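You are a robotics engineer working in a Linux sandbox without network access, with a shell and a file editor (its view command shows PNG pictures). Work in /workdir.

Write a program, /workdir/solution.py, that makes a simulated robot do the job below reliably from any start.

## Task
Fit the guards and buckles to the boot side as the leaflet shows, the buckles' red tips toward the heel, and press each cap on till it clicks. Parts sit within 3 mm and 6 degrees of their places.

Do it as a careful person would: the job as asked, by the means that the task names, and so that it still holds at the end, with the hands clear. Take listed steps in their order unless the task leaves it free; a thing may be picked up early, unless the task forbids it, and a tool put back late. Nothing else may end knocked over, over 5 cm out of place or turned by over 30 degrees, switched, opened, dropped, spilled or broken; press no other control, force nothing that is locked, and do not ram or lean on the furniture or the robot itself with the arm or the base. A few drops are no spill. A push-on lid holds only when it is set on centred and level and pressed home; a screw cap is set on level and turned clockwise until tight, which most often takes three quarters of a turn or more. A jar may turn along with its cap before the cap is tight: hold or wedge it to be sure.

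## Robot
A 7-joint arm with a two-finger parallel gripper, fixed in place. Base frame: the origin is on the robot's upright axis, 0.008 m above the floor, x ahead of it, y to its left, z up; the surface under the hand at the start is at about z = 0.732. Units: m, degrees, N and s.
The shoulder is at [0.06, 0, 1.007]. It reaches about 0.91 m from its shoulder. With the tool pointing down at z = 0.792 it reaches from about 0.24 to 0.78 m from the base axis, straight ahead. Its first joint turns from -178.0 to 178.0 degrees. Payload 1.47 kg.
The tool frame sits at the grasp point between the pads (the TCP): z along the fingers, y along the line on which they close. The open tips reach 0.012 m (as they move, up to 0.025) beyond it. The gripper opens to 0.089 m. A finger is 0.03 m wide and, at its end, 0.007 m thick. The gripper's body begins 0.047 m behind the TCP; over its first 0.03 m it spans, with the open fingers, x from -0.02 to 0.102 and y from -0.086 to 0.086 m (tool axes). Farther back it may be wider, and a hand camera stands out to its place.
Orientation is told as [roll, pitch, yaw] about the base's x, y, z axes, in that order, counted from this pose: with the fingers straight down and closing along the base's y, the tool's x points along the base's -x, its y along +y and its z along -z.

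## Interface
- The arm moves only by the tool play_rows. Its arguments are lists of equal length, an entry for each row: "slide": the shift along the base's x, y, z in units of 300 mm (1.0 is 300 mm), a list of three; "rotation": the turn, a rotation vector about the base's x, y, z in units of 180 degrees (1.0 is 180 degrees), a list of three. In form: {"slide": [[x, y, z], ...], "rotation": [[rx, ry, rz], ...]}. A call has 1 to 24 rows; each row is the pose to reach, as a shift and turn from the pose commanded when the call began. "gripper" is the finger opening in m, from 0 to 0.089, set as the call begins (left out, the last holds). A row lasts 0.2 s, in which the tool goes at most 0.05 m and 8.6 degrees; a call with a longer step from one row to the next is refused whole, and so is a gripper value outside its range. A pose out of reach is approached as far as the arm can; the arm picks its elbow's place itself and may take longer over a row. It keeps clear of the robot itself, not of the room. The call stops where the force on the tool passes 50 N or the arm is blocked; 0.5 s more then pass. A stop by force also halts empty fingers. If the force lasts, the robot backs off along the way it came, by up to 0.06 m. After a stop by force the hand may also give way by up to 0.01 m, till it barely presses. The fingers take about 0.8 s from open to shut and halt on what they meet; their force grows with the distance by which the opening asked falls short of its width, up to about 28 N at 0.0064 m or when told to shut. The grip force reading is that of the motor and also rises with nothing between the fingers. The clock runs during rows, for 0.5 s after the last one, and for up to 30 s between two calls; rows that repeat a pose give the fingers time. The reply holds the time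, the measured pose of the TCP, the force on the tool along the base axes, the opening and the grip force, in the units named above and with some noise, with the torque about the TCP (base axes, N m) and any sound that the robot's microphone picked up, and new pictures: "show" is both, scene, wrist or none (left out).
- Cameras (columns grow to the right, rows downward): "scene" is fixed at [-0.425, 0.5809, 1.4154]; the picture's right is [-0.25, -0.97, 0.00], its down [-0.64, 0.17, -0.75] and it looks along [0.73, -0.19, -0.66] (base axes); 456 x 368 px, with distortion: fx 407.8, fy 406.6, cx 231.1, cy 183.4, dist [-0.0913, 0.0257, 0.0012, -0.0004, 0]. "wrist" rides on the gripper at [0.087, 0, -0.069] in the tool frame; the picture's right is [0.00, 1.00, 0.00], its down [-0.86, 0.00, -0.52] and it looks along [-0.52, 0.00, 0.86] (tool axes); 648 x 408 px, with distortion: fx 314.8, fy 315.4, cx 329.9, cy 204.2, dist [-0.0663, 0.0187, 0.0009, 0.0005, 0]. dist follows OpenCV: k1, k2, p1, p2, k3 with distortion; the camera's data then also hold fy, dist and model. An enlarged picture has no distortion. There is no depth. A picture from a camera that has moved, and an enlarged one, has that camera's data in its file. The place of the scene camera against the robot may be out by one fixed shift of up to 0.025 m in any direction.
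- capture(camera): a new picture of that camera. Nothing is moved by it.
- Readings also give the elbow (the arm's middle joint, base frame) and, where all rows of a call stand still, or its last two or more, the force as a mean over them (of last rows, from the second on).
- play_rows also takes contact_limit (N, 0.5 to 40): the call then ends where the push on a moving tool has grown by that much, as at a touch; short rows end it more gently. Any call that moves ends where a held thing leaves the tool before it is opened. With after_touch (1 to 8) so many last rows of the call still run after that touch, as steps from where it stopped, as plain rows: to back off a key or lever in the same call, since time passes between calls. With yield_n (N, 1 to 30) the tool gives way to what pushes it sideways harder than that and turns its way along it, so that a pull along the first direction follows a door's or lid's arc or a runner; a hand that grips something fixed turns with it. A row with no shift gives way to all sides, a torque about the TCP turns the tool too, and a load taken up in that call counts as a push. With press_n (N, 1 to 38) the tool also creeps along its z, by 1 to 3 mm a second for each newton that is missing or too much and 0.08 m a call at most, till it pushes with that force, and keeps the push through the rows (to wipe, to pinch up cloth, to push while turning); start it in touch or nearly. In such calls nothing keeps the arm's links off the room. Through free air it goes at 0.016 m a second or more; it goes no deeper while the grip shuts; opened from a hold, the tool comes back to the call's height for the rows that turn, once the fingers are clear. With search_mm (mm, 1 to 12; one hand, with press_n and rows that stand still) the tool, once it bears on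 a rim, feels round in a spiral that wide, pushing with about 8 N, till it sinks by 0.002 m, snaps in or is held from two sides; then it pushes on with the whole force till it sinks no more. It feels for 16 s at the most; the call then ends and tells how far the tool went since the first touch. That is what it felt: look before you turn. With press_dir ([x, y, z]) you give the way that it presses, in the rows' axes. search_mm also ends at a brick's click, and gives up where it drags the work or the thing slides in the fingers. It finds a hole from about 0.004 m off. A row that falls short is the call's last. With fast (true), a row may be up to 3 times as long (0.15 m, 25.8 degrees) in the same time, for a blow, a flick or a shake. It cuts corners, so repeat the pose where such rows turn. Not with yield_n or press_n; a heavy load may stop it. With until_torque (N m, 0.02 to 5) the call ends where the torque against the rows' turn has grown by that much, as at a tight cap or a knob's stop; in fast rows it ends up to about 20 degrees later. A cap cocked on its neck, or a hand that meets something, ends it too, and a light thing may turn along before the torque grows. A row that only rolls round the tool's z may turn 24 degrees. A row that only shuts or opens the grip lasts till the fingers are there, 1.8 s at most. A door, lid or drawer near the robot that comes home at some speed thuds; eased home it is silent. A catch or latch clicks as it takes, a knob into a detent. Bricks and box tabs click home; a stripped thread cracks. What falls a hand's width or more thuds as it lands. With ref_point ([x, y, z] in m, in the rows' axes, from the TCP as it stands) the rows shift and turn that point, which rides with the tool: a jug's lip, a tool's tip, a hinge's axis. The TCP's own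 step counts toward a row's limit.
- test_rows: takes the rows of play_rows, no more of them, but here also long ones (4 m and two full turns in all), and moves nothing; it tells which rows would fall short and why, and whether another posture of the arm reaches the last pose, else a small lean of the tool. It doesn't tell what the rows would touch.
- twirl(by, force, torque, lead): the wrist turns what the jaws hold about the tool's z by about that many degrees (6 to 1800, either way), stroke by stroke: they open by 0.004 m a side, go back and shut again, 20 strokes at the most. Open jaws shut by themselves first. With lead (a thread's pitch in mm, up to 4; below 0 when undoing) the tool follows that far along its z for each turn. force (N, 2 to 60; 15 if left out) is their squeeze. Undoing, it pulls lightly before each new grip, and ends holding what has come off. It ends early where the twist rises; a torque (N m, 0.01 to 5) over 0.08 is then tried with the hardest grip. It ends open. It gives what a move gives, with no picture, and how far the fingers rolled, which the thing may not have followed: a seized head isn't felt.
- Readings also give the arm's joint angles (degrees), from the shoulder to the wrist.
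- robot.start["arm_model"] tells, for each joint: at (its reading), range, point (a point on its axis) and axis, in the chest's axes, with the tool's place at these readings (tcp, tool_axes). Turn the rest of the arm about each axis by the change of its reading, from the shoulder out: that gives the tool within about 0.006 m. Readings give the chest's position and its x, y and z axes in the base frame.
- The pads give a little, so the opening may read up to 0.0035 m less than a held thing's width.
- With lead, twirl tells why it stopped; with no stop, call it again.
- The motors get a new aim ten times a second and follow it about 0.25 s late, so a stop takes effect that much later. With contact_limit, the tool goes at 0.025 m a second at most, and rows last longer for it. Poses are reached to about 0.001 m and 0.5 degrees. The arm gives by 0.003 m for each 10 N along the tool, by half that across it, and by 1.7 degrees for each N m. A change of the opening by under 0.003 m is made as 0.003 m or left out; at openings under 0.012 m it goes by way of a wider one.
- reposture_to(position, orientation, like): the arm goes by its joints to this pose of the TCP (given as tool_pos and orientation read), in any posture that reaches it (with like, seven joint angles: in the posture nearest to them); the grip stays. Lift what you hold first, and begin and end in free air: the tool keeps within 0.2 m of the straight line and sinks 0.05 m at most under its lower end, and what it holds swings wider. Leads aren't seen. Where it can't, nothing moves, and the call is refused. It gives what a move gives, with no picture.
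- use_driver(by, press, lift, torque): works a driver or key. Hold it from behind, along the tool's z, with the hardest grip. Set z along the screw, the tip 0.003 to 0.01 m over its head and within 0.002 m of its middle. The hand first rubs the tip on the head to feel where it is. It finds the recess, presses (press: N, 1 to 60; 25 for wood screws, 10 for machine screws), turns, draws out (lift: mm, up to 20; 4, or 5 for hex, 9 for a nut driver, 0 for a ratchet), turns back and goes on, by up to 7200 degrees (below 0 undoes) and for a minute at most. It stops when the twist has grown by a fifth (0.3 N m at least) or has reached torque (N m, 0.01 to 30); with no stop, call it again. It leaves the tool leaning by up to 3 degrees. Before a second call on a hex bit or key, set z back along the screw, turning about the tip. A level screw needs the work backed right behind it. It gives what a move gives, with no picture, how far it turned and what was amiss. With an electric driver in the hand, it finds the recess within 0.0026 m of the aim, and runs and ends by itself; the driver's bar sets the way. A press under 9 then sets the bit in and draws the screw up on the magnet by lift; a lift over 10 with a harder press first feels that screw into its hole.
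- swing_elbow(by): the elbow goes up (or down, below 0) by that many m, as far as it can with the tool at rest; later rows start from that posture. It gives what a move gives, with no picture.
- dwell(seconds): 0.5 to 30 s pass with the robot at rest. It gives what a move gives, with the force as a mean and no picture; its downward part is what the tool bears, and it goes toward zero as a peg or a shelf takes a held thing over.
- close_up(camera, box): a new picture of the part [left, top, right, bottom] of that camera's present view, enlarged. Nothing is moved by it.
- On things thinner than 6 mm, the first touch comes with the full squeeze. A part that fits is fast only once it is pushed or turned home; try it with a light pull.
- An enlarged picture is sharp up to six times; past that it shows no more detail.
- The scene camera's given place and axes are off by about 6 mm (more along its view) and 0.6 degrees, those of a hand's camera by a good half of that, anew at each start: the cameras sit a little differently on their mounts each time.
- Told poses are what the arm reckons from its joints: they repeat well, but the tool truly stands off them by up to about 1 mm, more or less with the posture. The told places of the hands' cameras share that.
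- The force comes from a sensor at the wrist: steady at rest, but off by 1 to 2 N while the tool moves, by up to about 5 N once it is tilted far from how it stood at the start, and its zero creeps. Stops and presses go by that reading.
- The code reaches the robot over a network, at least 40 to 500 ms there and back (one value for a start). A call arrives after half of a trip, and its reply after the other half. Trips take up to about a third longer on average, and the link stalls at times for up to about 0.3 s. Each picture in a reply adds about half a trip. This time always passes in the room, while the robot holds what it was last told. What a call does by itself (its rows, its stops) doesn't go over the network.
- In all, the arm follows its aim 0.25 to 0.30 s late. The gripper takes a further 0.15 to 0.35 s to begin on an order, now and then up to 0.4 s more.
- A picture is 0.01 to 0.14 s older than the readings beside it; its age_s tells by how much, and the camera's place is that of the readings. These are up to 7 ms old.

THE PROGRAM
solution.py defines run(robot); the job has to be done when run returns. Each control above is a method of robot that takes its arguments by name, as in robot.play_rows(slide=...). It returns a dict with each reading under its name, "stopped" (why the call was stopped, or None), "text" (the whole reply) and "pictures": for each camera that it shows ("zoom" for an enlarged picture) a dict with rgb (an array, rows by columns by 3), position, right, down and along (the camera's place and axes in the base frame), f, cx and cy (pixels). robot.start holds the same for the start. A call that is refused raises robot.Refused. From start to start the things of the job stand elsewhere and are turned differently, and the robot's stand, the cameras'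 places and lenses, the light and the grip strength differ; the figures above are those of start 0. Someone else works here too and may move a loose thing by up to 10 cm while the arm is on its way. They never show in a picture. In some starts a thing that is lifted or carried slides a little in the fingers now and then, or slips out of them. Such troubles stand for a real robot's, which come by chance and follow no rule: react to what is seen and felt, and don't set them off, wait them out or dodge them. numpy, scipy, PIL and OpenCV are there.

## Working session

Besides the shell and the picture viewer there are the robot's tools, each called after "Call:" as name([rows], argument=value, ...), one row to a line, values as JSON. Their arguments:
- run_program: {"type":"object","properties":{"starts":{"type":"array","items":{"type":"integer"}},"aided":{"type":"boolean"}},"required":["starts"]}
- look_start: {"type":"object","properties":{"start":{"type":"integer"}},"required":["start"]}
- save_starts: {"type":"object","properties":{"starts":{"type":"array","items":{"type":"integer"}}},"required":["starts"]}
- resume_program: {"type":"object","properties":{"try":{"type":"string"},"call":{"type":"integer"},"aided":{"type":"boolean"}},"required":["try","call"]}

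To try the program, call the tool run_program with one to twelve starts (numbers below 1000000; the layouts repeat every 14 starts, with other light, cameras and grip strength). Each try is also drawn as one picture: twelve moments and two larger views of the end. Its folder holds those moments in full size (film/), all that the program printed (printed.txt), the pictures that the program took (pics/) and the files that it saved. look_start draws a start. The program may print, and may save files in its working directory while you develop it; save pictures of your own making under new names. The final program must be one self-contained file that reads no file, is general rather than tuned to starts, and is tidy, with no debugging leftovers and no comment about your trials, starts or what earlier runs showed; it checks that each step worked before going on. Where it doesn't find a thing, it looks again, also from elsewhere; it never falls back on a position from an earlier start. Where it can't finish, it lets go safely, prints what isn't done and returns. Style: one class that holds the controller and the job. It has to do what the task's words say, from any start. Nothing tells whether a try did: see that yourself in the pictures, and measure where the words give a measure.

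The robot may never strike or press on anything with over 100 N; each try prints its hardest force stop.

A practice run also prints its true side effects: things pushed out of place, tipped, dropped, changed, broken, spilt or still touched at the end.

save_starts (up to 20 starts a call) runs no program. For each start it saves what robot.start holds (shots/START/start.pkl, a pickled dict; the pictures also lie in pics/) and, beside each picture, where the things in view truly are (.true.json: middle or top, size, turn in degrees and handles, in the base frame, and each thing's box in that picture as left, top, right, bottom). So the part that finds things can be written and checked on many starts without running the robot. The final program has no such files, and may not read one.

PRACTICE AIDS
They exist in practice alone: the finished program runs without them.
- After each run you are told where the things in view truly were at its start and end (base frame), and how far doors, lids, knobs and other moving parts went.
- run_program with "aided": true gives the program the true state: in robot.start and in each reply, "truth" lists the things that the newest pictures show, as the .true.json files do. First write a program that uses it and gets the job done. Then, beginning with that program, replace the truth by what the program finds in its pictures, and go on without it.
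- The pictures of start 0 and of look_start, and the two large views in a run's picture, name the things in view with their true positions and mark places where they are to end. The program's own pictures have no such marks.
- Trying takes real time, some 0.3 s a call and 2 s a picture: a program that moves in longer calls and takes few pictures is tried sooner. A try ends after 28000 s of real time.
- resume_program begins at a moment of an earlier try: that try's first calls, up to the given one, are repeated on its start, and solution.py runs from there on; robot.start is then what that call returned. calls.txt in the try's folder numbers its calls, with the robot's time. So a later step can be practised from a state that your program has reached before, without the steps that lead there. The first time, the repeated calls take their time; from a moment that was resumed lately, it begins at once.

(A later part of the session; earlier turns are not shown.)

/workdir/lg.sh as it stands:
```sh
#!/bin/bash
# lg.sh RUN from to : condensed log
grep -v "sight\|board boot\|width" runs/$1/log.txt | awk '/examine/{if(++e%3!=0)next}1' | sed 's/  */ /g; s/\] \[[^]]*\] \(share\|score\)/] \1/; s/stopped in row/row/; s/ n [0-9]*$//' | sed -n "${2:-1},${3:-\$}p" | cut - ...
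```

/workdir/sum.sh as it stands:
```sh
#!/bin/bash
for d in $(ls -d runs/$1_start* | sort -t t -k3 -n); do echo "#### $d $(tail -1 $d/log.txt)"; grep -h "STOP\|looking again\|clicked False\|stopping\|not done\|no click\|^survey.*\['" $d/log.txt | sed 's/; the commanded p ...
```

Call:
run_program(starts=[126,127,128,129,130,131,132,133,134,135,136,137])

```text
start 126: the program ran to its end; ended at 884 s after 547 calls; force stops 0; side effects: none; picture: runs/034_start126/film.png
truly, at the start (base frame, m): blue heel guard middle [0.04, 0.52, 0.744], turned -53.0 degrees; white toe slider middle [0.246, 0.7, 0.744], turned 112.0 degrees; lever buckle middle [0.118, 0.567, 0.744], turned -120.0 degrees; lever buckle middle [0.042, 0.699, 0.744], turned -154.0 degrees; lever buckle middle [0.186, 0.644, 0.744], turned -31.0 degrees; yellow ankle pad middle [0.664, 0.393, 0.741], turned -121.0 degrees; grey ankle disc middle [0.547, 0.366, 0.742], turned -57.0 degrees; brass rivet cap middle [0.455, 0.215, 0.746], turned -58.0 degrees; brass rivet cap middle [0.478, 0.179, 0.746], turned -58.0 degrees; brass rivet cap middle [0.501, 0.142, 0.746], turned -58.0 degrees; brass rivet cap middle [0.524, 0.106, 0.746], turned -58.0 degrees; brass rivet cap middle [0.491, 0.238, 0.746], turned -58.0 degrees; brass rivet cap middle [0.514, 0.202, 0.746], turned -58.0 degrees; brass rivet cap middle [0.537, 0.165, 0.746], turned -58.0 degrees; brass rivet cap middle [0.56, 0.129, 0.746], turned -58.0 degrees; brass rivet cap middle [0.527, 0.261, 0.746], turned -58.0 degrees
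truly, at the end (base frame, m): blue heel guard middle [0.168, 0.419, 0.762], turned -41.0 degrees; white toe slider middle [0.294, 0.311, 0.762], turned -41.0 degrees; lever buckle middle [0.339, 0.575, 0.762], turned -40.0 degrees; lever buckle middle [0.277, 0.502, 0.762], turned -40.0 degrees; lever buckle middle [0.307, 0.539, 0.762], turned -40.0 degrees; yellow ankle pad middle [0.236, 0.446, 0.759], turned -151.0 degrees; grey ankle disc middle [0.235, 0.446, 0.768], turned -27.0 degrees; brass rivet cap middle [0.188, 0.402, 0.764], turned -177.0 degrees; brass rivet cap middle [0.286, 0.557, 0.764], turned 138.0 degrees; brass rivet cap middle [0.255, 0.52, 0.764], turned 41.0 degrees; brass rivet cap middle [0.322, 0.287, 0.764], turned 137.0 degrees; brass rivet cap middle [0.317, 0.593, 0.764], turned -13.0 degrees; brass rivet cap middle [0.328, 0.52, 0.764], turned 46.0 degrees; brass rivet cap middle [0.297, 0.484, 0.764], turned 168.0 degrees; brass rivet cap middle [0.147, 0.437, 0.764], turned 138.0 degrees; brass rivet cap middle [0.359, 0.557, 0.764], turned 136.0 degrees

start 127: the program ran to its end; ended at 957 s after 534 calls; force stops 0; side effects: none; picture: runs/034_start127/film.png
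truly, at the start (base frame, m): blue heel guard middle [0.116, 0.475, 0.745], turned -88.0 degrees; white toe slider middle [0.244, 0.716, 0.745], turned 166.0 degrees; lever buckle middle [0.302, 0.624, 0.745], turned 122.0 degrees; lever buckle middle [0.414, 0.494, 0.745], turned -151.0 degrees; lever buckle middle [0.22, 0.568, 0.745], turned -154.0 degrees; yellow ankle pad middle [0.676, 0.17, 0.742], turned 94.0 degrees; grey ankle disc middle [0.811, 0.159, 0.743], turned -76.0 degrees; brass rivet cap middle [0.532, 0.06, 0.747], turned -55.0 degrees; brass rivet cap middle [0.556, 0.025, 0.747], turned -55.0 degrees; brass rivet cap middle [0.581, -0.01, 0.747], turned -55.0 degrees; brass rivet cap middle [0.606, -0.045, 0.747], turned -55.0 degrees; brass rivet cap middle [0.567, 0.085, 0.747], turned -55.0 degrees; brass rivet cap middle [0.592, 0.05, 0.747], turned -55.0 degrees; brass rivet cap middle [0.616, 0.015, 0.747], turned -55.0 degrees; brass rivet cap middle [0.641, -0.02, 0.747], turned -55.0 degrees; brass rivet cap middle [0.602, 0.11, 0.747], turned -55.0 degrees
truly, at the end (base frame, m): blue heel guard middle [0.291, 0.28, 0.763], turned -53.0 degrees; white toe slider middle [0.391, 0.148, 0.763], turned 127.0 degrees; lever buckle middle [0.414, 0.339, 0.763], turned -53.0 degrees; lever buckle middle [0.49, 0.397, 0.763], turned -53.0 degrees; lever buckle middle [0.452, 0.368, 0.763], turned -53.0 degrees; yellow ankle pad middle [0.362, 0.292, 0.76], turned 124.0 degrees; grey ankle disc middle [0.362, 0.292, 0.769], turned -4.0 degrees; brass rivet cap middle [0.369, 0.177, 0.764], turned 33.0 degrees; brass rivet cap middle [0.307, 0.259, 0.764], turned 168.0 degrees; brass rivet cap middle [0.435, 0.39, 0.764], turned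 66.0 degrees; brass rivet cap middle [0.397, 0.361, 0.764], turned 35.0 degrees; brass rivet cap middle [0.414, 0.118, 0.764], turned 124.0 degrees; brass rivet cap middle [0.473, 0.419, 0.764], turned 167.0 degrees; brass rivet cap middle [0.469, 0.345, 0.764], turned 156.0 degrees; brass rivet cap middle [0.431, 0.316, 0.764], turned 170.0 degrees; brass rivet cap middle [0.274, 0.302, 0.764], turned -175.0 degrees

start 128: the program ran to its end; ended at 912 s after 597 calls; force stops 0; side effects: none; picture: runs/034_start128/film.png
truly, at the start (base frame, m): blue heel guard middle [0.124, 0.492, 0.742], turned 142.0 degrees; white toe slider middle [-0.073, 0.657, 0.742], turned -160.0 degrees; lever buckle middle [0.165, 0.546, 0.743], turned 129.0 degrees; lever buckle middle [0.053, 0.609, 0.743], turned -24.0 degrees; lever buckle middle [0.118, 0.68, 0.743], turned 1.0 degrees; yellow ankle pad middle [0.629, 0.373, 0.739], turned -68.0 degrees; grey ankle disc middle [0.657, 0.104, 0.74], turned 13.0 degrees; brass rivet cap middle [0.416, 0.093, 0.744], turned -69.0 degrees; brass rivet cap middle [0.432, 0.053, 0.744], turned -69.0 degrees; brass rivet cap middle [0.447, 0.013, 0.744], turned -69.0 degrees; brass rivet cap middle [0.463, -0.027, 0.744], turned -69.0 degrees; brass rivet cap middle [0.456, 0.109, 0.744], turned -69.0 degrees; brass rivet cap middle [0.472, 0.069, 0.744], turned -69.0 degrees; brass rivet cap middle [0.487, 0.029, 0.744], turned -69.0 degrees; brass rivet cap middle [0.503, -0.011, 0.744], turned -69.0 degrees; brass rivet cap middle [0.496, 0.125, 0.744], turned -69.0 degrees
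truly, at the end (base frame, m): blue heel guard middle [0.181, 0.368, 0.76], turned 130.0 degrees; white toe slider middle [0.287, 0.239, 0.76], turned 130.0 degrees; lever buckle middle [0.375, 0.492, 0.761], turned -50.0 degrees; lever buckle middle [0.338, 0.461, 0.761], turned -50.0 degrees; lever buckle middle [0.302, 0.431, 0.761], turned -50.0 degrees; yellow ankle pad middle [0.252, 0.382, 0.757], turned -39.0 degrees; grey ankle disc middle [0.252, 0.382, 0.766], turned 73.0 degrees; brass rivet cap middle [0.263, 0.267, 0.762], turned 64.0 degrees; brass rivet cap middle [0.198, 0.347, 0.762], turned -163.0 degrees; brass rivet cap middle [0.32, 0.483, 0.762], turned 82.0 degrees; brass rivet cap middle [0.283, 0.452, 0.762], turned -10.0 degrees; brass rivet cap middle [0.311, 0.21, 0.762], turned 127.0 degrees; brass rivet cap middle [0.357, 0.514, 0.762], turned 157.0 degrees; brass rivet cap middle [0.356, 0.44, 0.762], turned 157.0 degrees; brass rivet cap middle [0.319, 0.409, 0.762], turned 171.0 degrees; brass rivet cap middle [0.163, 0.388, 0.762], turned 154.0 degrees

start 129: the program ran to its end; ended at 959 s after 583 calls; force stops 0; side effects: none; picture: runs/034_start129/film.png
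truly, at the start (base frame, m): blue heel guard middle [0.473, 0.35, 0.744], turned 176.0 degrees; white toe slider middle [0.563, 0.525, 0.744], turned -48.0 degrees; lever buckle middle [0.343, 0.215, 0.745], turned 94.0 degrees; lever buckle middle [0.318, 0.412, 0.745], turned 130.0 degrees; lever buckle middle [0.438, 0.49, 0.745], turned -66.0 degrees; yellow ankle pad middle [0.725, -0.193, 0.741], turned 17.0 degrees; grey ankle disc middle [0.851, -0.26, 0.742], turned 3.0 degrees; brass rivet cap middle [0.553, -0.197, 0.746], turned -84.0 degrees; brass rivet cap middle [0.557, -0.239, 0.746], turned -84.0 degrees; brass rivet cap middle [0.561, -0.282, 0.746], turned -84.0 degrees; brass rivet cap middle [0.565, -0.325, 0.746], turned -84.0 degrees; brass rivet cap middle [0.596, -0.192, 0.746], turned -84.0 degrees; brass rivet cap middle [0.6, -0.235, 0.746], turned -84.0 degrees; brass rivet cap middle [0.604, -0.278, 0.746], turned -84.0 degrees; brass rivet cap middle [0.608, -0.321, 0.746], turned -84.0 degrees; brass rivet cap middle [0.638, -0.188, 0.746], turned -84.0 degrees
truly, at the end (base frame, m): blue heel guard middle [0.423, 0.144, 0.762], turned 104.0 degrees; white toe slider middle [0.464, -0.019, 0.762], turned -76.0 degrees; lever buckle middle [0.652, 0.173, 0.763], turned -75.0 degrees; lever buckle middle [0.606, 0.161, 0.763], turned -76.0 degrees; lever buckle middle [0.56, 0.149, 0.763], turned -75.0 degrees; yellow ankle pad middle [0.494, 0.126, 0.759], turned 48.0 degrees; grey ankle disc middle [0.851, -0.26, 0.742], turned 3.0 degrees; brass rivet cap middle [0.455, 0.017, 0.764], turned 41.0 degrees; brass rivet cap middle [0.473, -0.054, 0.764], turned 112.0 degrees; red ankle cap middle [0.647, -0.274, 0.746],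 turned -84.0 degrees; green rivet tray middle [0.602, -0.257, 0.742], turned -84.0 degrees; leaflet middle [0.86, 0.057, 0.87], turned -84.0 degrees; black cone dish middle [0.712, -0.528, 0.746], turned -76.0 degrees; black cone dish middle [0.606, -0.555, 0.746], turned -76.0 degrees; teal thread cone middle [0.844, -0.6, 0.792], turned -76.0 degrees; orange thread cone middle [0.743, -0.626, 0.792], turned -76.0 degrees

start 130: the program ran to its end; ended at 949 s after 583 calls; force stops 0; side effects: none; picture: runs/034_start130/film.png
truly, at the start (base frame, m): blue heel guard middle [0.065, 0.556, 0.739], turned 83.0 degrees; white toe slider middle [0.406, 0.694, 0.739], turned 106.0 degrees; lever buckle middle [0.168, 0.499, 0.739], turned 53.0 degrees; lever buckle middle [0.109, 0.634, 0.739], turned 124.0 degrees; lever buckle middle [0.088, 0.435, 0.739], turned -84.0 degrees; yellow ankle pad middle [0.619, 0.188, 0.736], turned -163.0 degrees; grey ankle disc middle [0.77, 0.134, 0.737], turned -64.0 degrees; brass rivet cap middle [0.47, 0.083, 0.741], turned -62.0 degrees; brass rivet cap middle [0.49, 0.045, 0.741], turned -62.0 degrees; brass rivet cap middle [0.51, 0.007, 0.741], turned -62.0 degrees; brass rivet cap middle [0.531, -0.031, 0.741], turned -62.0 degrees; brass rivet cap middle [0.508, 0.103, 0.741], turned -62.0 degrees; brass rivet cap middle [0.528, 0.065, 0.741], turned -62.0 degrees; brass rivet cap middle [0.548, 0.027, 0.741], turned -62.0 degrees; brass rivet cap middle [0.569, -0.011, 0.741], turned -62.0 degrees; brass rivet cap middle [0.545, 0.123, 0.741], turned -62.0 degrees
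truly, at the end (base frame, m): blue heel guard middle [0.204, 0.359, 0.757], turned 128.0 degrees; white toe slider middle [0.305, 0.226, 0.757], turned -52.0 degrees; lever buckle middle [0.403, 0.477, 0.757], turned -52.0 degrees; lever buckle middle [0.327, 0.417, 0.757], turned -52.0 degrees; lever buckle middle [0.364, 0.446, 0.757], turned -52.0 degrees; yellow ankle pad middle [0.276, 0.37, 0.754], turned -131.0 degrees; grey ankle disc middle [0.275, 0.37, 0.763], turned 71.0 degrees; brass rivet cap middle [0.282, 0.256, 0.758], turned -45.0 degrees; brass rivet cap middle [0.22, 0.338, 0.758], turned 178.0 degrees; brass rivet cap middle [0.347, 0.469, 0.758], turned 154.0 degrees; brass rivet cap middle [0.309, 0.44, 0.758], turned -24.0 degrees; brass rivet cap middle [0.328, 0.197, 0.758], turned 139.0 degrees; brass rivet cap middle [0.385, 0.499, 0.758], turned 158.0 degrees; brass rivet cap middle [0.382, 0.425, 0.758], turned 149.0 degrees; brass rivet cap middle [0.344, 0.395, 0.758], turned 153.0 degrees; brass rivet cap middle [0.187, 0.381, 0.758], turned 178.0 degrees

start 131: the program ran to its end; ended at 612 s after 461 calls; force stops 0; side effects: none; picture: runs/034_start131/film.png
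truly, at the start (base frame, m): blue heel guard middle [0.553, 0.26, 0.755], turned -115.0 degrees; white toe slider middle [0.65, 0.386, 0.755], turned 87.0 degrees; lever buckle middle [0.599, 0.175, 0.755], turned 86.0 degrees; lever buckle middle [0.497, 0.187, 0.755], turned -33.0 degrees; lever buckle middle [0.359, 0.214, 0.755], turned -104.0 degrees; yellow ankle pad middle [0.637, -0.304, 0.752], turned 61.0 degrees; grey ankle disc middle [0.5, -0.369, 0.753], turned -21.0 degrees; brass rivet cap middle [0.335, -0.275, 0.757], turned -123.0 degrees; brass rivet cap middle [0.312, -0.311, 0.757], turned -123.0 degrees; brass rivet cap middle [0.289, -0.347, 0.757], turned -123.0 degrees; brass rivet cap middle [0.266, -0.383, 0.757], turned -123.0 degrees; brass rivet cap middle [0.371, -0.298, 0.757], turned -123.0 degrees; brass rivet cap middle [0.348, -0.334, 0.757], turned -123.0 degrees; brass rivet cap middle [0.325, -0.37, 0.757], turned -123.0 degrees; brass rivet cap middle [0.302, -0.407, 0.757], turned -123.0 degrees; brass rivet cap middle [0.408, -0.321, 0.757], turned -123.0 degrees
truly, at the end (base frame, m): blue heel guard middle [0.382, 0.084, 0.773], turned -103.0 degrees; white toe slider middle [0.342, -0.077, 0.773], turned 77.0 degrees; lever buckle middle [0.505, 0.025, 0.773], turned -103.0 degrees; lever buckle middle [0.598, 0.004, 0.773], turned -103.0 degrees; lever buckle middle [0.551, 0.014, 0.773], turned -103.0 degrees; yellow ankle pad middle [0.436, 0.036, 0.77], turned 90.0 degrees; grey ankle disc middle [0.436, 0.036, 0.779], turned 24.0 degrees; brass rivet cap middle [0.351, -0.042, 0.775], turned -17.0 degrees; brass rivet cap middle [0.375, 0.058, 0.775], turned 117.0 degrees; brass rivet cap middle [0.558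, 0.042, 0.775], turned 74.0 degrees; brass rivet cap middle [0.511, 0.053, 0.775], turned -62.0 degrees; brass rivet cap middle [0.334, -0.114, 0.775], turned 87.0 degrees; brass rivet cap middle [0.604, 0.031, 0.775], turned 103.0 degrees; brass rivet cap middle [0.545, -0.013, 0.775], turned 103.0 degrees; brass rivet cap middle [0.498, -0.002, 0.775], turned 118.0 degrees; brass rivet cap middle [0.388, 0.111, 0.775], turned 117.0 degrees

start 132: the program ran to its end; ended at 834 s after 544 calls; force stops 0; side effects: none; picture: runs/034_start132/film.png
truly, at the start (base frame, m): blue heel guard middle [0.097, 0.533, 0.752], turned -149.0 degrees; white toe slider middle [0.246, 0.716, 0.752], turned -47.0 degrees; lever buckle middle [0.215, 0.43, 0.753], turned 85.0 degrees; lever buckle middle [0.064, 0.608, 0.753], turned -14.0 degrees; lever buckle middle [0.279, 0.568, 0.753], turned 8.0 degrees; yellow ankle pad middle [0.758, -0.013, 0.749], turned -19.0 degrees; grey ankle disc middle [0.593, 0.197, 0.75], turned -86.0 degrees; brass rivet cap middle [0.414, 0.036, 0.754], turned -47.0 degrees; brass rivet cap middle [0.443, 0.005, 0.754], turned -47.0 degrees; brass rivet cap middle [0.473, -0.026, 0.754], turned -47.0 degrees; brass rivet cap middle [0.502, -0.057, 0.754], turned -47.0 degrees; brass rivet cap middle [0.445, 0.066, 0.754], turned -47.0 degrees; brass rivet cap middle [0.475, 0.035, 0.754], turned -47.0 degrees; brass rivet cap middle [0.504, 0.003, 0.754], turned -47.0 degrees; brass rivet cap middle [0.534, -0.028, 0.754], turned -47.0 degrees; brass rivet cap middle [0.476, 0.095, 0.754], turned -47.0 degrees
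truly, at the end (base frame, m): blue heel guard middle [0.259, 0.318, 0.77], turned 127.0 degrees; white toe slider middle [0.358, 0.184, 0.77], turned -53.0 degrees; lever buckle middle [0.459, 0.433, 0.771], turned -53.0 degrees; lever buckle middle [0.382, 0.375, 0.771], turned -53.0 degrees; lever buckle middle [0.421, 0.404, 0.771], turned -53.0 degrees; yellow ankle pad middle [0.33, 0.328, 0.767], turned 26.0 degrees; grey ankle disc middle [0.33, 0.329, 0.776], turned -56.0 degrees; brass rivet cap middle [0.242, 0.34, 0.772], turned 59.0 degrees; brass rivet cap middle [0.475, 0.41, 0.772], turned -167.0 degrees; brass rivet cap middle [0.437, 0.381, 0.772], turned -168.0 degrees; brass rivet cap middle [0.399, 0.352, 0.772], turned 162.0 degrees; brass rivet cap middle [0.38, 0.154, 0.772], turned 133.0 degrees; brass rivet cap middle [0.442, 0.455, 0.772], turned 180.0 degrees; brass rivet cap middle [0.403, 0.426, 0.772], turned 179.0 degrees; brass rivet cap middle [0.365, 0.397, 0.772], turned -3.0 degrees; brass rivet cap middle [0.335, 0.214, 0.772], turned 148.0 degrees

start 133: the program ran to its end; ended at 914 s after 581 calls; force stops 0; side effects: none; picture: runs/034_start133/film.png
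truly, at the start (base frame, m): blue heel guard middle [0.123, 0.552, 0.739], turned 168.0 degrees; white toe slider middle [0.18, 0.442, 0.739], turned 117.0 degrees; lever buckle middle [0.289, 0.612, 0.74], turned -98.0 degrees; lever buckle middle [0.205, 0.688, 0.74], turned -59.0 degrees; lever buckle middle [0.318, 0.497, 0.74], turned -83.0 degrees; yellow ankle pad middle [0.689, 0.284, 0.736], turned -35.0 degrees; grey ankle disc middle [0.874, 0.239, 0.737], turned -79.0 degrees; brass rivet cap middle [0.55, 0.105, 0.741], turned -63.0 degrees; brass rivet cap middle [0.569, 0.067, 0.741], turned -63.0 degrees; brass rivet cap middle [0.588, 0.029, 0.741], turned -63.0 degrees; brass rivet cap middle [0.607, -0.01, 0.741], turned -63.0 degrees; brass rivet cap middle [0.588, 0.125, 0.741], turned -63.0 degrees; brass rivet cap middle [0.607, 0.086, 0.741], turned -63.0 degrees; brass rivet cap middle [0.627, 0.048, 0.741], turned -63.0 degrees; brass rivet cap middle [0.646, 0.009, 0.741], turned -63.0 degrees; brass rivet cap middle [0.627, 0.144, 0.741], turned -63.0 degrees
truly, at the end (base frame, m): blue heel guard middle [0.328, 0.331, 0.757], turned 133.0 degrees; white toe slider middle [0.442, 0.21, 0.757], turned 134.0 degrees; lever buckle middle [0.479, 0.435, 0.758], turned -47.0 degrees; lever buckle middle [0.444, 0.402, 0.758], turned -46.0 degrees; lever buckle middle [0.513, 0.468, 0.758], turned -46.0 degrees; yellow ankle pad middle [0.398, 0.35, 0.754], turned -19.0 degrees; grey ankle disc middle [0.874, 0.239, 0.737], turned -79.0 degrees; brass rivet cap middle [0.417, 0.236, 0.759], turned 42.0 degrees; brass rivet cap middle [0.468, 0.183, 0.759], turned -48.0 degrees; red ankle cap middle [0.665, 0.067, 0.741], turned -63.0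 degrees; green rivet tray middle [0.617, 0.067, 0.737], turned -63.0 degrees; leaflet middle [0.727, 0.479, 0.865], turned -45.0 degrees; black cone dish middle [0.907, -0.114, 0.741], turned -46.0 degrees; black cone dish middle [0.828, -0.19, 0.741], turned -46.0 degrees

start 134: the program ran to its end; ended at 706 s after 522 calls; force stops 0; side effects: none; picture: runs/034_start134/film.png
truly, at the start (base frame, m): blue heel guard middle [0.049, 0.749, 0.746], turned 135.0 degrees; white toe slider middle [0.061, 0.511, 0.746], turned -89.0 degrees; lever buckle middle [0.154, 0.596, 0.747], turned 168.0 degrees; lever buckle middle [0.216, 0.755, 0.747], turned -102.0 degrees; lever buckle middle [-0.002, 0.576, 0.747], turned 26.0 degrees; yellow ankle pad middle [0.591, 0.304, 0.743], turned -60.0 degrees; grey ankle disc middle [0.677, 0.231, 0.744], turned 158.0 degrees; brass rivet cap middle [0.425, 0.159, 0.748], turned -33.0 degrees; brass rivet cap middle [0.461, 0.136, 0.748], turned -33.0 degrees; brass rivet cap middle [0.497, 0.112, 0.748], turned -33.0 degrees; brass rivet cap middle [0.533, 0.089, 0.748], turned -33.0 degrees; brass rivet cap middle [0.449, 0.195, 0.748], turned -33.0 degrees; brass rivet cap middle [0.485, 0.172, 0.748], turned -33.0 degrees; brass rivet cap middle [0.521, 0.148, 0.748], turned -33.0 degrees; brass rivet cap middle [0.557, 0.125, 0.748], turned -33.0 degrees; brass rivet cap middle [0.472, 0.231, 0.748], turned -33.0 degrees
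truly, at the end (base frame, m): blue heel guard middle [0.185, 0.421, 0.764], turned 134.0 degrees; white toe slider middle [0.302, 0.301, 0.764], turned -46.0 degrees; lever buckle middle [0.368, 0.561, 0.765], turned -45.0 degrees; lever buckle middle [0.3, 0.493, 0.765], turned -46.0 degrees; lever buckle middle [0.334, 0.527, 0.765], turned -46.0 degrees; yellow ankle pad middle [0.255, 0.44, 0.761], turned -34.0 degrees; grey ankle disc middle [0.254, 0.441, 0.77], turned -157.0 degrees; brass rivet cap middle [0.165, 0.44, 0.766], turned 71.0 degrees; brass rivet cap middle [0.388, 0.541, 0.766], turned -168.0 degrees; brass rivet cap middle [0.353, 0.507, 0.766], turned -167.0 degrees; brass rivet cap middle [0.319, 0.474, 0.766], turned -167.0 degrees; brass rivet cap middle [0.327, 0.275, 0.766], turned -123.0 degrees; brass rivet cap middle [0.348, 0.581, 0.766], turned 13.0 degrees; brass rivet cap middle [0.314, 0.547, 0.766], turned -168.0 degrees; brass rivet cap middle [0.28, 0.514, 0.766], turned 43.0 degrees; brass rivet cap middle [0.275, 0.328, 0.766], turned 146.0 degrees

start 135: the program ran to its end; ended at 656 s after 487 calls; force stops 0; side effects: none; picture: runs/034_start135/film.png
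truly, at the start (base frame, m): blue heel guard middle [0.113, 0.529, 0.75], turned -159.0 degrees; white toe slider middle [0.244, 0.609, 0.75], turned -172.0 degrees; lever buckle middle [0.416, 0.655, 0.751], turned 16.0 degrees; lever buckle middle [0.237, 0.486, 0.751], turned -53.0 degrees; lever buckle middle [0.17, 0.424, 0.751], turned 139.0 degrees; yellow ankle pad middle [0.616, 0.151, 0.747], turned -121.0 degrees; grey ankle disc middle [0.711, 0.035, 0.748], turned 128.0 degrees; brass rivet cap middle [0.467, 0.001, 0.753], turned -54.0 degrees; brass rivet cap middle [0.492, -0.034, 0.753], turned -54.0 degrees; brass rivet cap middle [0.517, -0.068, 0.753], turned -54.0 degrees; brass rivet cap middle [0.542, -0.103, 0.753], turned -54.0 degrees; brass rivet cap middle [0.502, 0.026, 0.753], turned -54.0 degrees; brass rivet cap middle [0.527, -0.008, 0.753], turned -54.0 degrees; brass rivet cap middle [0.552, -0.043, 0.753], turned -54.0 degrees; brass rivet cap middle [0.577, -0.078, 0.753], turned -54.0 degrees; brass rivet cap middle [0.536, 0.052, 0.753], turned -54.0 degrees
truly, at the end (base frame, m): blue heel guard middle [0.272, 0.299, 0.768], turned 129.0 degrees; white toe slider middle [0.375, 0.167, 0.768], turned 128.0 degrees; lever buckle middle [0.394, 0.358, 0.769], turned -52.0 degrees; lever buckle middle [0.47, 0.418, 0.769], turned -51.0 degrees; lever buckle middle [0.432, 0.388, 0.769], turned -52.0 degrees; yellow ankle pad middle [0.344, 0.311, 0.765], turned -87.0 degrees; grey ankle disc middle [0.344, 0.311, 0.774], turned 174.0 degrees; brass rivet cap middle [0.255, 0.32, 0.77], turned 65.0 degrees; brass rivet cap middle [0.487, 0.396, 0.77], turned 49.0 degrees; brass rivet cap middle [0.449, 0.366, 0.77],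 turned -159.0 degrees; brass rivet cap middle [0.412, 0.336, 0.77], turned -171.0 degrees; brass rivet cap middle [0.398, 0.138, 0.77], turned -142.0 degrees; brass rivet cap middle [0.452, 0.44, 0.77], turned -10.0 degrees; brass rivet cap middle [0.415, 0.41, 0.77], turned 171.0 degrees; brass rivet cap middle [0.377, 0.38, 0.77], turned -24.0 degrees; brass rivet cap middle [0.352, 0.196, 0.77], turned 153.0 degrees

start 136: the program ran to its end; ended at 731 s after 499 calls; force stops 0; side effects: none; picture: runs/034_start136/film.png
truly, at the start (base frame, m): blue heel guard middle [0.365, 0.317, 0.749], turned -81.0 degrees; white toe slider middle [0.513, 0.326, 0.749], turned -35.0 degrees; lever buckle middle [0.477, 0.45, 0.749], turned 0.0 degrees; lever buckle middle [0.369, 0.448, 0.749], turned 80.0 degrees; lever buckle middle [0.528, 0.538, 0.749], turned -4.0 degrees; yellow ankle pad middle [0.53, -0.097, 0.746], turned 131.0 degrees; grey ankle disc middle [0.683, -0.226, 0.747], turned 52.0 degrees; brass rivet cap middle [0.339, -0.119, 0.751], turned -88.0 degrees; brass rivet cap middle [0.34, -0.162, 0.751], turned -88.0 degrees; brass rivet cap middle [0.342, -0.205, 0.751], turned -88.0 degrees; brass rivet cap middle [0.343, -0.248, 0.751], turned -88.0 degrees; brass rivet cap middle [0.382, -0.117, 0.751], turned -88.0 degrees; brass rivet cap middle [0.383, -0.16, 0.751], turned -88.0 degrees; brass rivet cap middle [0.385, -0.203, 0.751], turned -88.0 degrees; brass rivet cap middle [0.386, -0.246, 0.751], turned -88.0 degrees; brass rivet cap middle [0.424, -0.115, 0.751], turned -88.0 degrees
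truly, at the end (base frame, m): blue heel guard middle [0.331, 0.193, 0.767], turned -85.0 degrees; white toe slider middle [0.348, 0.027, 0.767], turned -84.0 degrees; lever buckle middle [0.515, 0.183, 0.767], turned -84.0 degrees; lever buckle middle [0.563, 0.187, 0.767], turned -84.0 degrees; lever buckle middle [0.468, 0.177, 0.767], turned -84.0 degrees; yellow ankle pad middle [0.399, 0.165, 0.764], turned -170.0 degrees; grey ankle disc middle [0.399, 0.165, 0.773], turned -61.0 degrees; brass rivet cap middle [0.329, 0.22, 0.769], turned 92.0 degrees; brass rivet cap middle [0.565, 0.159, 0.769], turned 136.0 degrees; brass rivet cap middle [0.518, 0.155, 0.769], turned 163.0 degrees; brass rivet cap middle [0.47, 0.15, 0.769], turned 162.0 degrees; brass rivet cap middle [0.351, -0.01, 0.769], turned -159.0 degrees; brass rivet cap middle [0.56, 0.215, 0.769], turned 134.0 degrees; brass rivet cap middle [0.512, 0.21, 0.769], turned 151.0 degrees; brass rivet cap middle [0.464, 0.206, 0.769], turned 3.0 degrees; brass rivet cap middle [0.344, 0.064, 0.769], turned 151.0 degrees

start 137: the program ran to its end; ended at 750 s after 513 calls; force stops 0; side effects: none; picture: runs/034_start137/film.png
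truly, at the start (base frame, m): blue heel guard middle [0.358, 0.345, 0.746], turned 172.0 degrees; white toe slider middle [0.504, 0.179, 0.746], turned 172.0 degrees; lever buckle middle [0.469, 0.302, 0.747], turned -179.0 degrees; lever buckle middle [0.477, 0.41, 0.747], turned 169.0 degrees; lever buckle middle [0.574, 0.33, 0.747], turned -166.0 degrees; yellow ankle pad middle [0.574, -0.464, 0.743], turned -87.0 degrees; grey ankle disc middle [0.349, -0.495, 0.744], turned -134.0 degrees; brass rivet cap middle [0.428, -0.244, 0.748], turned -97.0 degrees; brass rivet cap middle [0.423, -0.287, 0.748], turned -97.0 degrees; brass rivet cap middle [0.417, -0.329, 0.748], turned -97.0 degrees; brass rivet cap middle [0.412, -0.372, 0.748], turned -97.0 degrees; brass rivet cap middle [0.471, -0.249, 0.748], turned -97.0 degrees; brass rivet cap middle [0.465, -0.292, 0.748], turned -97.0 degrees; brass rivet cap middle [0.46, -0.335, 0.748], turned -97.0 degrees; brass rivet cap middle [0.455, -0.377, 0.748], turned -97.0 degrees; brass rivet cap middle [0.513, -0.255, 0.748], turned -97.0 degrees
truly, at the end (base frame, m): blue heel guard middle [0.35, 0.059, 0.764], turned 93.0 degrees; white toe slider middle [0.359, -0.108, 0.764], turned 93.0 degrees; lever buckle middle [0.581, 0.044, 0.765], turned -87.0 degrees; lever buckle middle [0.485, 0.037, 0.765], turned -87.0 degrees; lever buckle middle [0.532, 0.04, 0.765], turned -86.0 degrees; yellow ankle pad middle [0.416, 0.027, 0.761], turned -43.0 degrees; grey ankle disc middle [0.416, 0.028, 0.77], turned -49.0 degrees; brass rivet cap middle [0.357, -0.071, 0.766], turned -134.0 degrees; brass rivet cap middle [0.352, 0.032, 0.766], turned 127.0 degrees; brass rivet cap middle [0.531, 0.068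, 0.766], turned 83.0 degrees; brass rivet cap middle [0.483, 0.066, 0.766], turned -53.0 degrees; brass rivet cap middle [0.361, -0.145, 0.766], turned 94.0 degrees; brass rivet cap middle [0.579, 0.071, 0.766], turned 126.0 degrees; brass rivet cap middle [0.534, 0.013, 0.766], turned 115.0 degrees; brass rivet cap middle [0.486, 0.01, 0.766], turned 120.0 degrees; brass rivet cap middle [0.348, 0.086, 0.766], turned 146.0 degrees
```

```bash
cd /workdir && ./sum.sh 034
```

```text
#### runs/034_start126 DONE xxxxxxxxxxxxxxxxxx
   STOP 332.9 row 12: the held thing left the tool 10.7 None [ -6.92 164.77  62.27]
the buckle slipped out of the fingers; looking again
   STOP 608.5 row 15: the held thing left the tool 4.1000000000000005 None [140.96  77.9   61.43]
the brass cap slipped out of the fingers; looking again
#### runs/034_start127 DONE xxxxxxxxxxxxxxxxxx
the fingers missed the blue heel guard; looking again
   STOP 870.3 row 5: the held thing left the tool 44.8 None [333.39 240.9   61.56]
the grey ankle disc slipped out of the fingers; looking again
#### runs/034_start128 DONE xxxxxxxxxxxxxxxxxx
the fingers missed the blue heel guard; looking again
   STOP 397.2 row 4: the held thing left the tool 10.8 None [-181.41   38.71   61.9 ]
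the buckle slipped out of the fingers; looking again
   STOP 438.2 row 22: the held thing left the tool 11.2 None [-18.63 156.52  62.36]
the buckle slipped out of the fingers; looking again
#### runs/034_start129 DONE xxxxxxxxxxxxxxxx--
the brass cap isn't where it was; looking again
the arm didn't get where it was sent; looking again
the arm didn't get where it was sent; looking again
the arm didn't get where it was sent; looking again
the arm didn't get where it was sent; looking again
the arm didn't get where it was sent; looking again
the arm didn't get where it was sent; looking again
stopping: the arm didn't get where it was sent
not done: the grey ankle disc at (0, 0) mm from the ankle
not done: the red cap at (0, 0) mm from the ankle
#### runs/034_start130 DONE xxxxxxxxxxxxxxxxxx
   STOP 371.5 row 4: the held thing left the tool 11.2 None [-310.85   30.59   62.38]
the buckle slipped out of the fingers; looking again
   STOP 415.5 row 8: the held thing left the tool 11.2 None [-221.98   40.75   61.71]
the buckle slipped out of the fingers; looking again
   STOP 575.1 row 3: the held thing left the tool 4.0 None [-41.95 117.33  62.04]
the brass cap slipped out of the fingers; looking again
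#### runs/034_start131 DONE xxxxxxxxxxxxxxxxxx
#### runs/034_start132 DONE xxxxxxxxxxxxxxxxxx
   STOP 140.0 row 5: the held thing left the tool 12.9 None [-230.52  148.56   62.39]
the white toe slider slipped out of the fingers; looking again
#### runs/034_start133 DONE xxxxxxxxxxxxxxxx--
the fingers missed the brass cap; looking again
the arm didn't get where it was sent; looking again
the arm didn't get where it was sent; looking again
the arm didn't get where it was sent; looking again
the arm didn't get where it was sent; looking again
the arm didn't get where it was sent; looking again
the arm didn't get where it was sent; looking again
stopping: the arm didn't get where it was sent
not done: the grey ankle disc at (0, 0) mm from the ankle
not done: the red cap at (0, 0) mm from the ankle
#### runs/034_start134 DONE xxxxxxxxxxxxxxxxxx
   STOP 588.7 row 3: the held thing left the tool 42.6 None [333.73 144.    44.07]
the yellow ankle pad isn't seen in the fingers; looking again
#### runs/034_start135 DONE xxxxxxxxxxxxxxxxxx
   STOP 374.8 row 16: the held thing left the tool 4.0 None [ 57.36 143.55  62.06]
the brass cap slipped out of the fingers; looking again
   STOP 592.8 row 3: the held thing left the tool 44.5 None [ 0.48 -0.23 23.32]
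#### runs/034_start136 DONE xxxxxxxxxxxxxxxxxx
the grey ankle disc isn't seen in the fingers; looking again
#### runs/034_start137 DONE xxxxxxxxxxxxxxxxxx
   STOP 116.1 row 22: the held thing left the tool 4.0 None [106.57 -58.93  61.47]
the brass cap slipped out of the fingers; looking again
   STOP 674.0 row 7: the held thing left the tool 47.1 None [332.   -63.27  61.68]
the grey ankle disc slipped out of the fingers; looking again
```

```bash
cd /workdir && for s in 129 133; do ./lg.sh 034_start$s | grep -m1 -A12 "seat 16"; done; grep -h -A2 "pick grey" runs/027_start115/log.txt runs/027_start119/log.txt runs/026_start10[15]/log.txt runs/034_start127/log.txt| sed 's/  */ /g' | cut -c1-140; ./lg.sh 034_start136 | grep -m1 -A9 "seat 16"
```

```text
== call 473 seat 16 grey ankle disc 741.6
 [123] c475 measure yellow ankle pad: at [-0.2 -0.3 -0.1] 0 lean 0 d [-0.2 -0.3 -0.1] score 0.78
pick grey ankle disc 743.4 [-90. 45. 0.] [ 12.45 0. -19.49] 70 97.3
 dwell [ 59.96 -63.7 58.43 4.82 -44.63 -11.58] [-18.4, 73.4, 2.5, 25.6, -2.5, 80.8, -19.3]
 dwell [ 59.51 -63.84 58.54 4.95 -44.63 -11.64] [-18.4, 73.4, 2.5, 25.6, -2.5, 80.8, -19.3]
 elbow True [-1.7, 3.9, 10.6, 121.4, -0.7, 54.7, 7.4] [-1.7, 3.9, 10.6, 121.3, -0.7, 54.8, 7.3]
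 dwell [ 50.88 -62.96 70.84 1.08 -45. -1.8 ] [-17.4, 73.9, -2.1, 22.2, 1.8, 83.8, -30.5]
 dwell [ 50.25 -62.91 71.2 1.08 -45. -1.8 ] [-17.4, 73.9, -2.1, 22.2, 1.8, 83.8, -30.5]
the arm didn't get where it was sent; looking again
 [124] c488 measure red cap: at [425.1 48.7 -13.7] 0 lean 0 d [0.1 0.5 0.3] share 0.37 score 0.76
 [125] c489 measure grey ankle disc: at [462.8 249.7 -18.4] 0 lean 0 d [ 0.5 0.6 -0.4] score 0.82
survey 769.4 2 []
== call 489 seat 16 grey ankle disc 769.4
== call 471 seat 16 grey ankle disc 696.8
 [136] c473 measure yellow ankle pad: at [ 0.1 -0. 0.1] 0 lean 0 d [ 0.1 -0. 0.1] score 0.78
pick grey ankle disc 698.4 [-90. 60. 0.] [ 11.88 -0. -20.24] 70 101.4
 dwell [ 52.24 -69.6 68.81 7.05 -51.94 -13.51] [19.0, 74.8, -6.9, 23.9, 6.5, 81.1, -12.7]
 dwell [ 55.24 -41.99 93.17 4.84 -59.67 -8.34] [15.3, 76.8, -2.3, 20.1, 2.3, 82.9, -19.9]
 elbow True [37.2, 10.3, 2.0, 113.9, -0.4, 55.7, 5.0] [37.2, 10.4, 2.0, 113.8, -0.4, 55.7, 4.9]
 dwell [ 33.86 -69.12 93.53 0.96 -60.09 -1.88] [17.7, 76.2, -3.1, 18.1, 3.1, 85.8, -24.8]
 dwell [ 45.31 -42.64 101.37 0.63 -59.9 -1.1 ] [15.7, 70.1, -2.8, 30.5, 2.8, 79.3, -28.2]
the arm didn't get where it was sent; looking again
 [137] c486 measure red cap: at [389.4 -1.9 -13.5] 0 lean 0 d [-0.1 0.7 0.5] share 0.36 score 0.67
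 [138] c487 measure grey ankle disc: at [408.9 267.8 -17.8] 0 lean 0 d [0.6 0.1 0.2] score 0.77
survey 725.3 2 []
== call 487 seat 16 grey ankle disc 725.3
pick grey ankle disc 832.3 [-120. 35. -0.] [ 11.59 -0. -20.03] 70 65.3
 [151] c525 measure grey ankle disc: at [463.1 248.3 -18.2] 0 lean 0 d [-0.3 -1.3 -0.5] [0. 0.4 0. ] score 0.34 n 128
 dwell [ 44.34 68.26 -18.99 15.97 19.34 -77.7 ] [-24.1, 79.4, 8.5, 19.1, 9.8, 66.4, -52.1]
--
pick grey ankle disc 851.0 [-107. 35. -0.] [ 11.59 0. -20.03] 70 64.7
 down [-0.63 -0.08 0.35] [-25.3, 75.5, 12.9, 44.7, 1.6, 27.4, -24.5] None
 width 55.5 [-0.7, 0.5, 0.7]
--
pick grey ankle disc 881.5 [-90. -0. -0.] [ -0. 0. -18.44] 70 6.4
 [156] c549 measure grey ankle disc: at [139.8 100.6 -3. ] -90 lean 0 d [-0.6 -0.2 0. ] [ 0.1 0. -0. ] score 0.86 n 149
 down [ 0.08 0.25 -0.15] [-2.3, 33.0, 4.2, 104.7, -3.2, 42.5, -11.0] None
--
pick grey ankle disc 812.9 [-90. 50. -0.] [ 11.42 0. -20.71] 70 72.8
 [172] c564 measure grey ankle disc: at [409.4 265.3 -18. ] 0 lean 0 d [ 0.8 -1.1 -0.1] [0. 0. 0.] score 0.51 n 114
 down [-0.41 0.41 0.55] [-6.3, 84.8, 45.4, 48.3, -15.2, 16.8, -45.6] None
--
pick grey ankle disc 837.4 [-90. 0. -0.] [ 0. 0. -18.44] 70 6.4
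 [174] c578 measure grey ankle disc: at [140. 100. -2.9] -90 lean 0 d [ 0. -0. 0.1] [-0. -0.1 -0. ] score 0.83 n 150
 down [ 0.13 0.48 -0.88] [28.6, 38.7, 4.1, 95.9, -3.6, 45.5, -9.5] None
--
pick grey ankle disc 857.4 [-15. 0. 0.] [ -0. 0. -18.44] 70 6.5
 [178] c593 measure grey ankle disc: at [91.8 58.3 -3.1] 0 lean 0 d [-0.1 -0.5 0. ] [-0.2 0.1 -0. ] score 0.85 n 150
 down [-0.51 -0.31 -0.36] [19.3, 32.1, 18.2, 109.3, -14.8, 40.7, -72.8] None
--
pick grey ankle disc 932.0 [144. 0. -0.] [ -0. 0. -18.44] 70 6.7
 [155] c592 measure grey ankle disc: at [367.1 142.8 -20.1] 24 lean 2 d [ 0. -0. 0.] [ 0. -0. 0.] score 0.00 n 150
 [156] c598 examine grey ankle disc: at [370.6 131.1 -13.1] 37 lean 20 d [ 3.5 -11.6 -5.1] [-10.3 17.8 36.7] score 0.00 n 145
--
pick grey ankle disc 964.7 [-105. 35. 0.] [ 11.59 0. -20.03] 70 64.8
 [162] c608 measure grey ankle disc: at [464.1 247.1 -17.9] 0 lean 0 d [ 1. -1.2 -0.2] [-0.3 0. -0. ] score 0.37 n 132
 down [-0.61 0.23 0.59] [-15.1, 74.8, -11.7, 42.9, 37.9, 33.0, -41.1] None
--
pick grey ankle disc 989.8 [-90. -0. 0.] [ 0. -0. -18.44] 70 6.4
 [164] c621 measure grey ankle disc: at [139.5 100.3 -3. ] -90 lean 0 d [-0.3 -0.5 -0. ] [-0.1 -0. -0. ] score 0.84 n 150
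 down [ 0.03 -0.01 -0.07] [18.8, 33.2, -19.2, 104.6, 14.4, 44.6, -22.6] None
--
pick grey ankle disc 789.1 [-90. 50. -0.] [ 11.42 0. -20.71] 70 72.8
 [112] c442 measure grey ankle disc: at [407.3 268.4 -18.3] 0 lean 0 d [-1.3 -0.1 -0.5] [0.1 0.3 0. ] score 0.47 n 114
 down [-0.44 0.14 -0.02] [-9.9, 90.9, 58.3, 46.1, -39.6, 19.4, -33.9] None
--
pick grey ankle disc 814.5 [-90. -0. -0.] [ 0. 0. -18.44] 70 6.4
 [114] c455 measure grey ankle disc: at [139.9 100.4 -3.1] -90 lean 0 d [-0.4 -0.1 -0.1] [ 0. -0.1 0. ] score 0.82 n 150
 down [ 0.46 0.05 -0.41] [8.5, 43.2, 28.6, 94.4, -25.5, 49.4, 4.2] None
--
pick grey ankle disc 852.8 [-135. 15. 0.] [ 7.07 -0. -20.43] 70 73.6
 [135] c482 measure grey ankle disc: at [379.3 274.1 -17.6] 0 lean 0 d [ 0.7 -0.6 -0. ] [-0.2 0.1 -0. ] score 0.66 n 146
 down [-0.35 -0.16 0.44] [12.5, 69.8, 1.5, 45.0, -8.3, 51.5, 24.5] None
--
pick grey ankle disc 881.5 [-75. 5. 0.] [ 2.28 -0. -19.54] 70 59.4
 [140] c496 measure grey ankle disc: at [380. 229.1 -17.7] 0 lean 0 d [ 0.9 -0.6 -0.1] [-0.2 0.1 0. ] score 0.69 n 149
 down [-0.81 0.01 0.11] [1.6, 70.1, 19.7, 43.6, -16.7, 64.9, -37.9] None
== call 423 seat 16 grey ankle disc 603.3
 [113] c425 measure yellow ankle pad: at [-0.6 -0.1 0. ] 0 lean 0 d [-0.6 -0.1 0. ] score 0.78
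pick grey ankle disc 604.7 [135. 0. 0.] [ 0. 0. -18.44] 70 6.4
 [114] c427 measure grey ankle disc: at [416.9 243.3 -17.9] 0 lean 0 d [-0.3 -0.6 -0.2] score 0.70
 down [-0.28 0.31 -0.09] [-12.2, 52.4, -11.4, 73.2, 10.8, 55.5, 103.9] None
 [115] c433 held grey ankle disc: at [ 0.2 -0.9 38.2] 180 lean 0 d [-0.1 0.2 0. ] score 0.81
 in [-0.1 -0.15 13.45] [-1.0, -0.3, 0.0] [17.5, -0.1, 8.4, 147.7, -0.1, 32.3, 110.1] row 9: the force on the tool 
 dwell [ 1.69 0.87 -23.4 0.1 -0.1 -2.1 ] [17.7, 4.0, 8.3, 148.2, -1.0, 27.8, 113.1]
 search [ 1.64 0.63 -9.95] [-1.0, -0.4, 4.2] 
 [116] c439 held grey ankle disc: at [-4.8 0.1 -1.9] 178 lean 2 d [ 3. -0.4 -0.1] score 0.18
```

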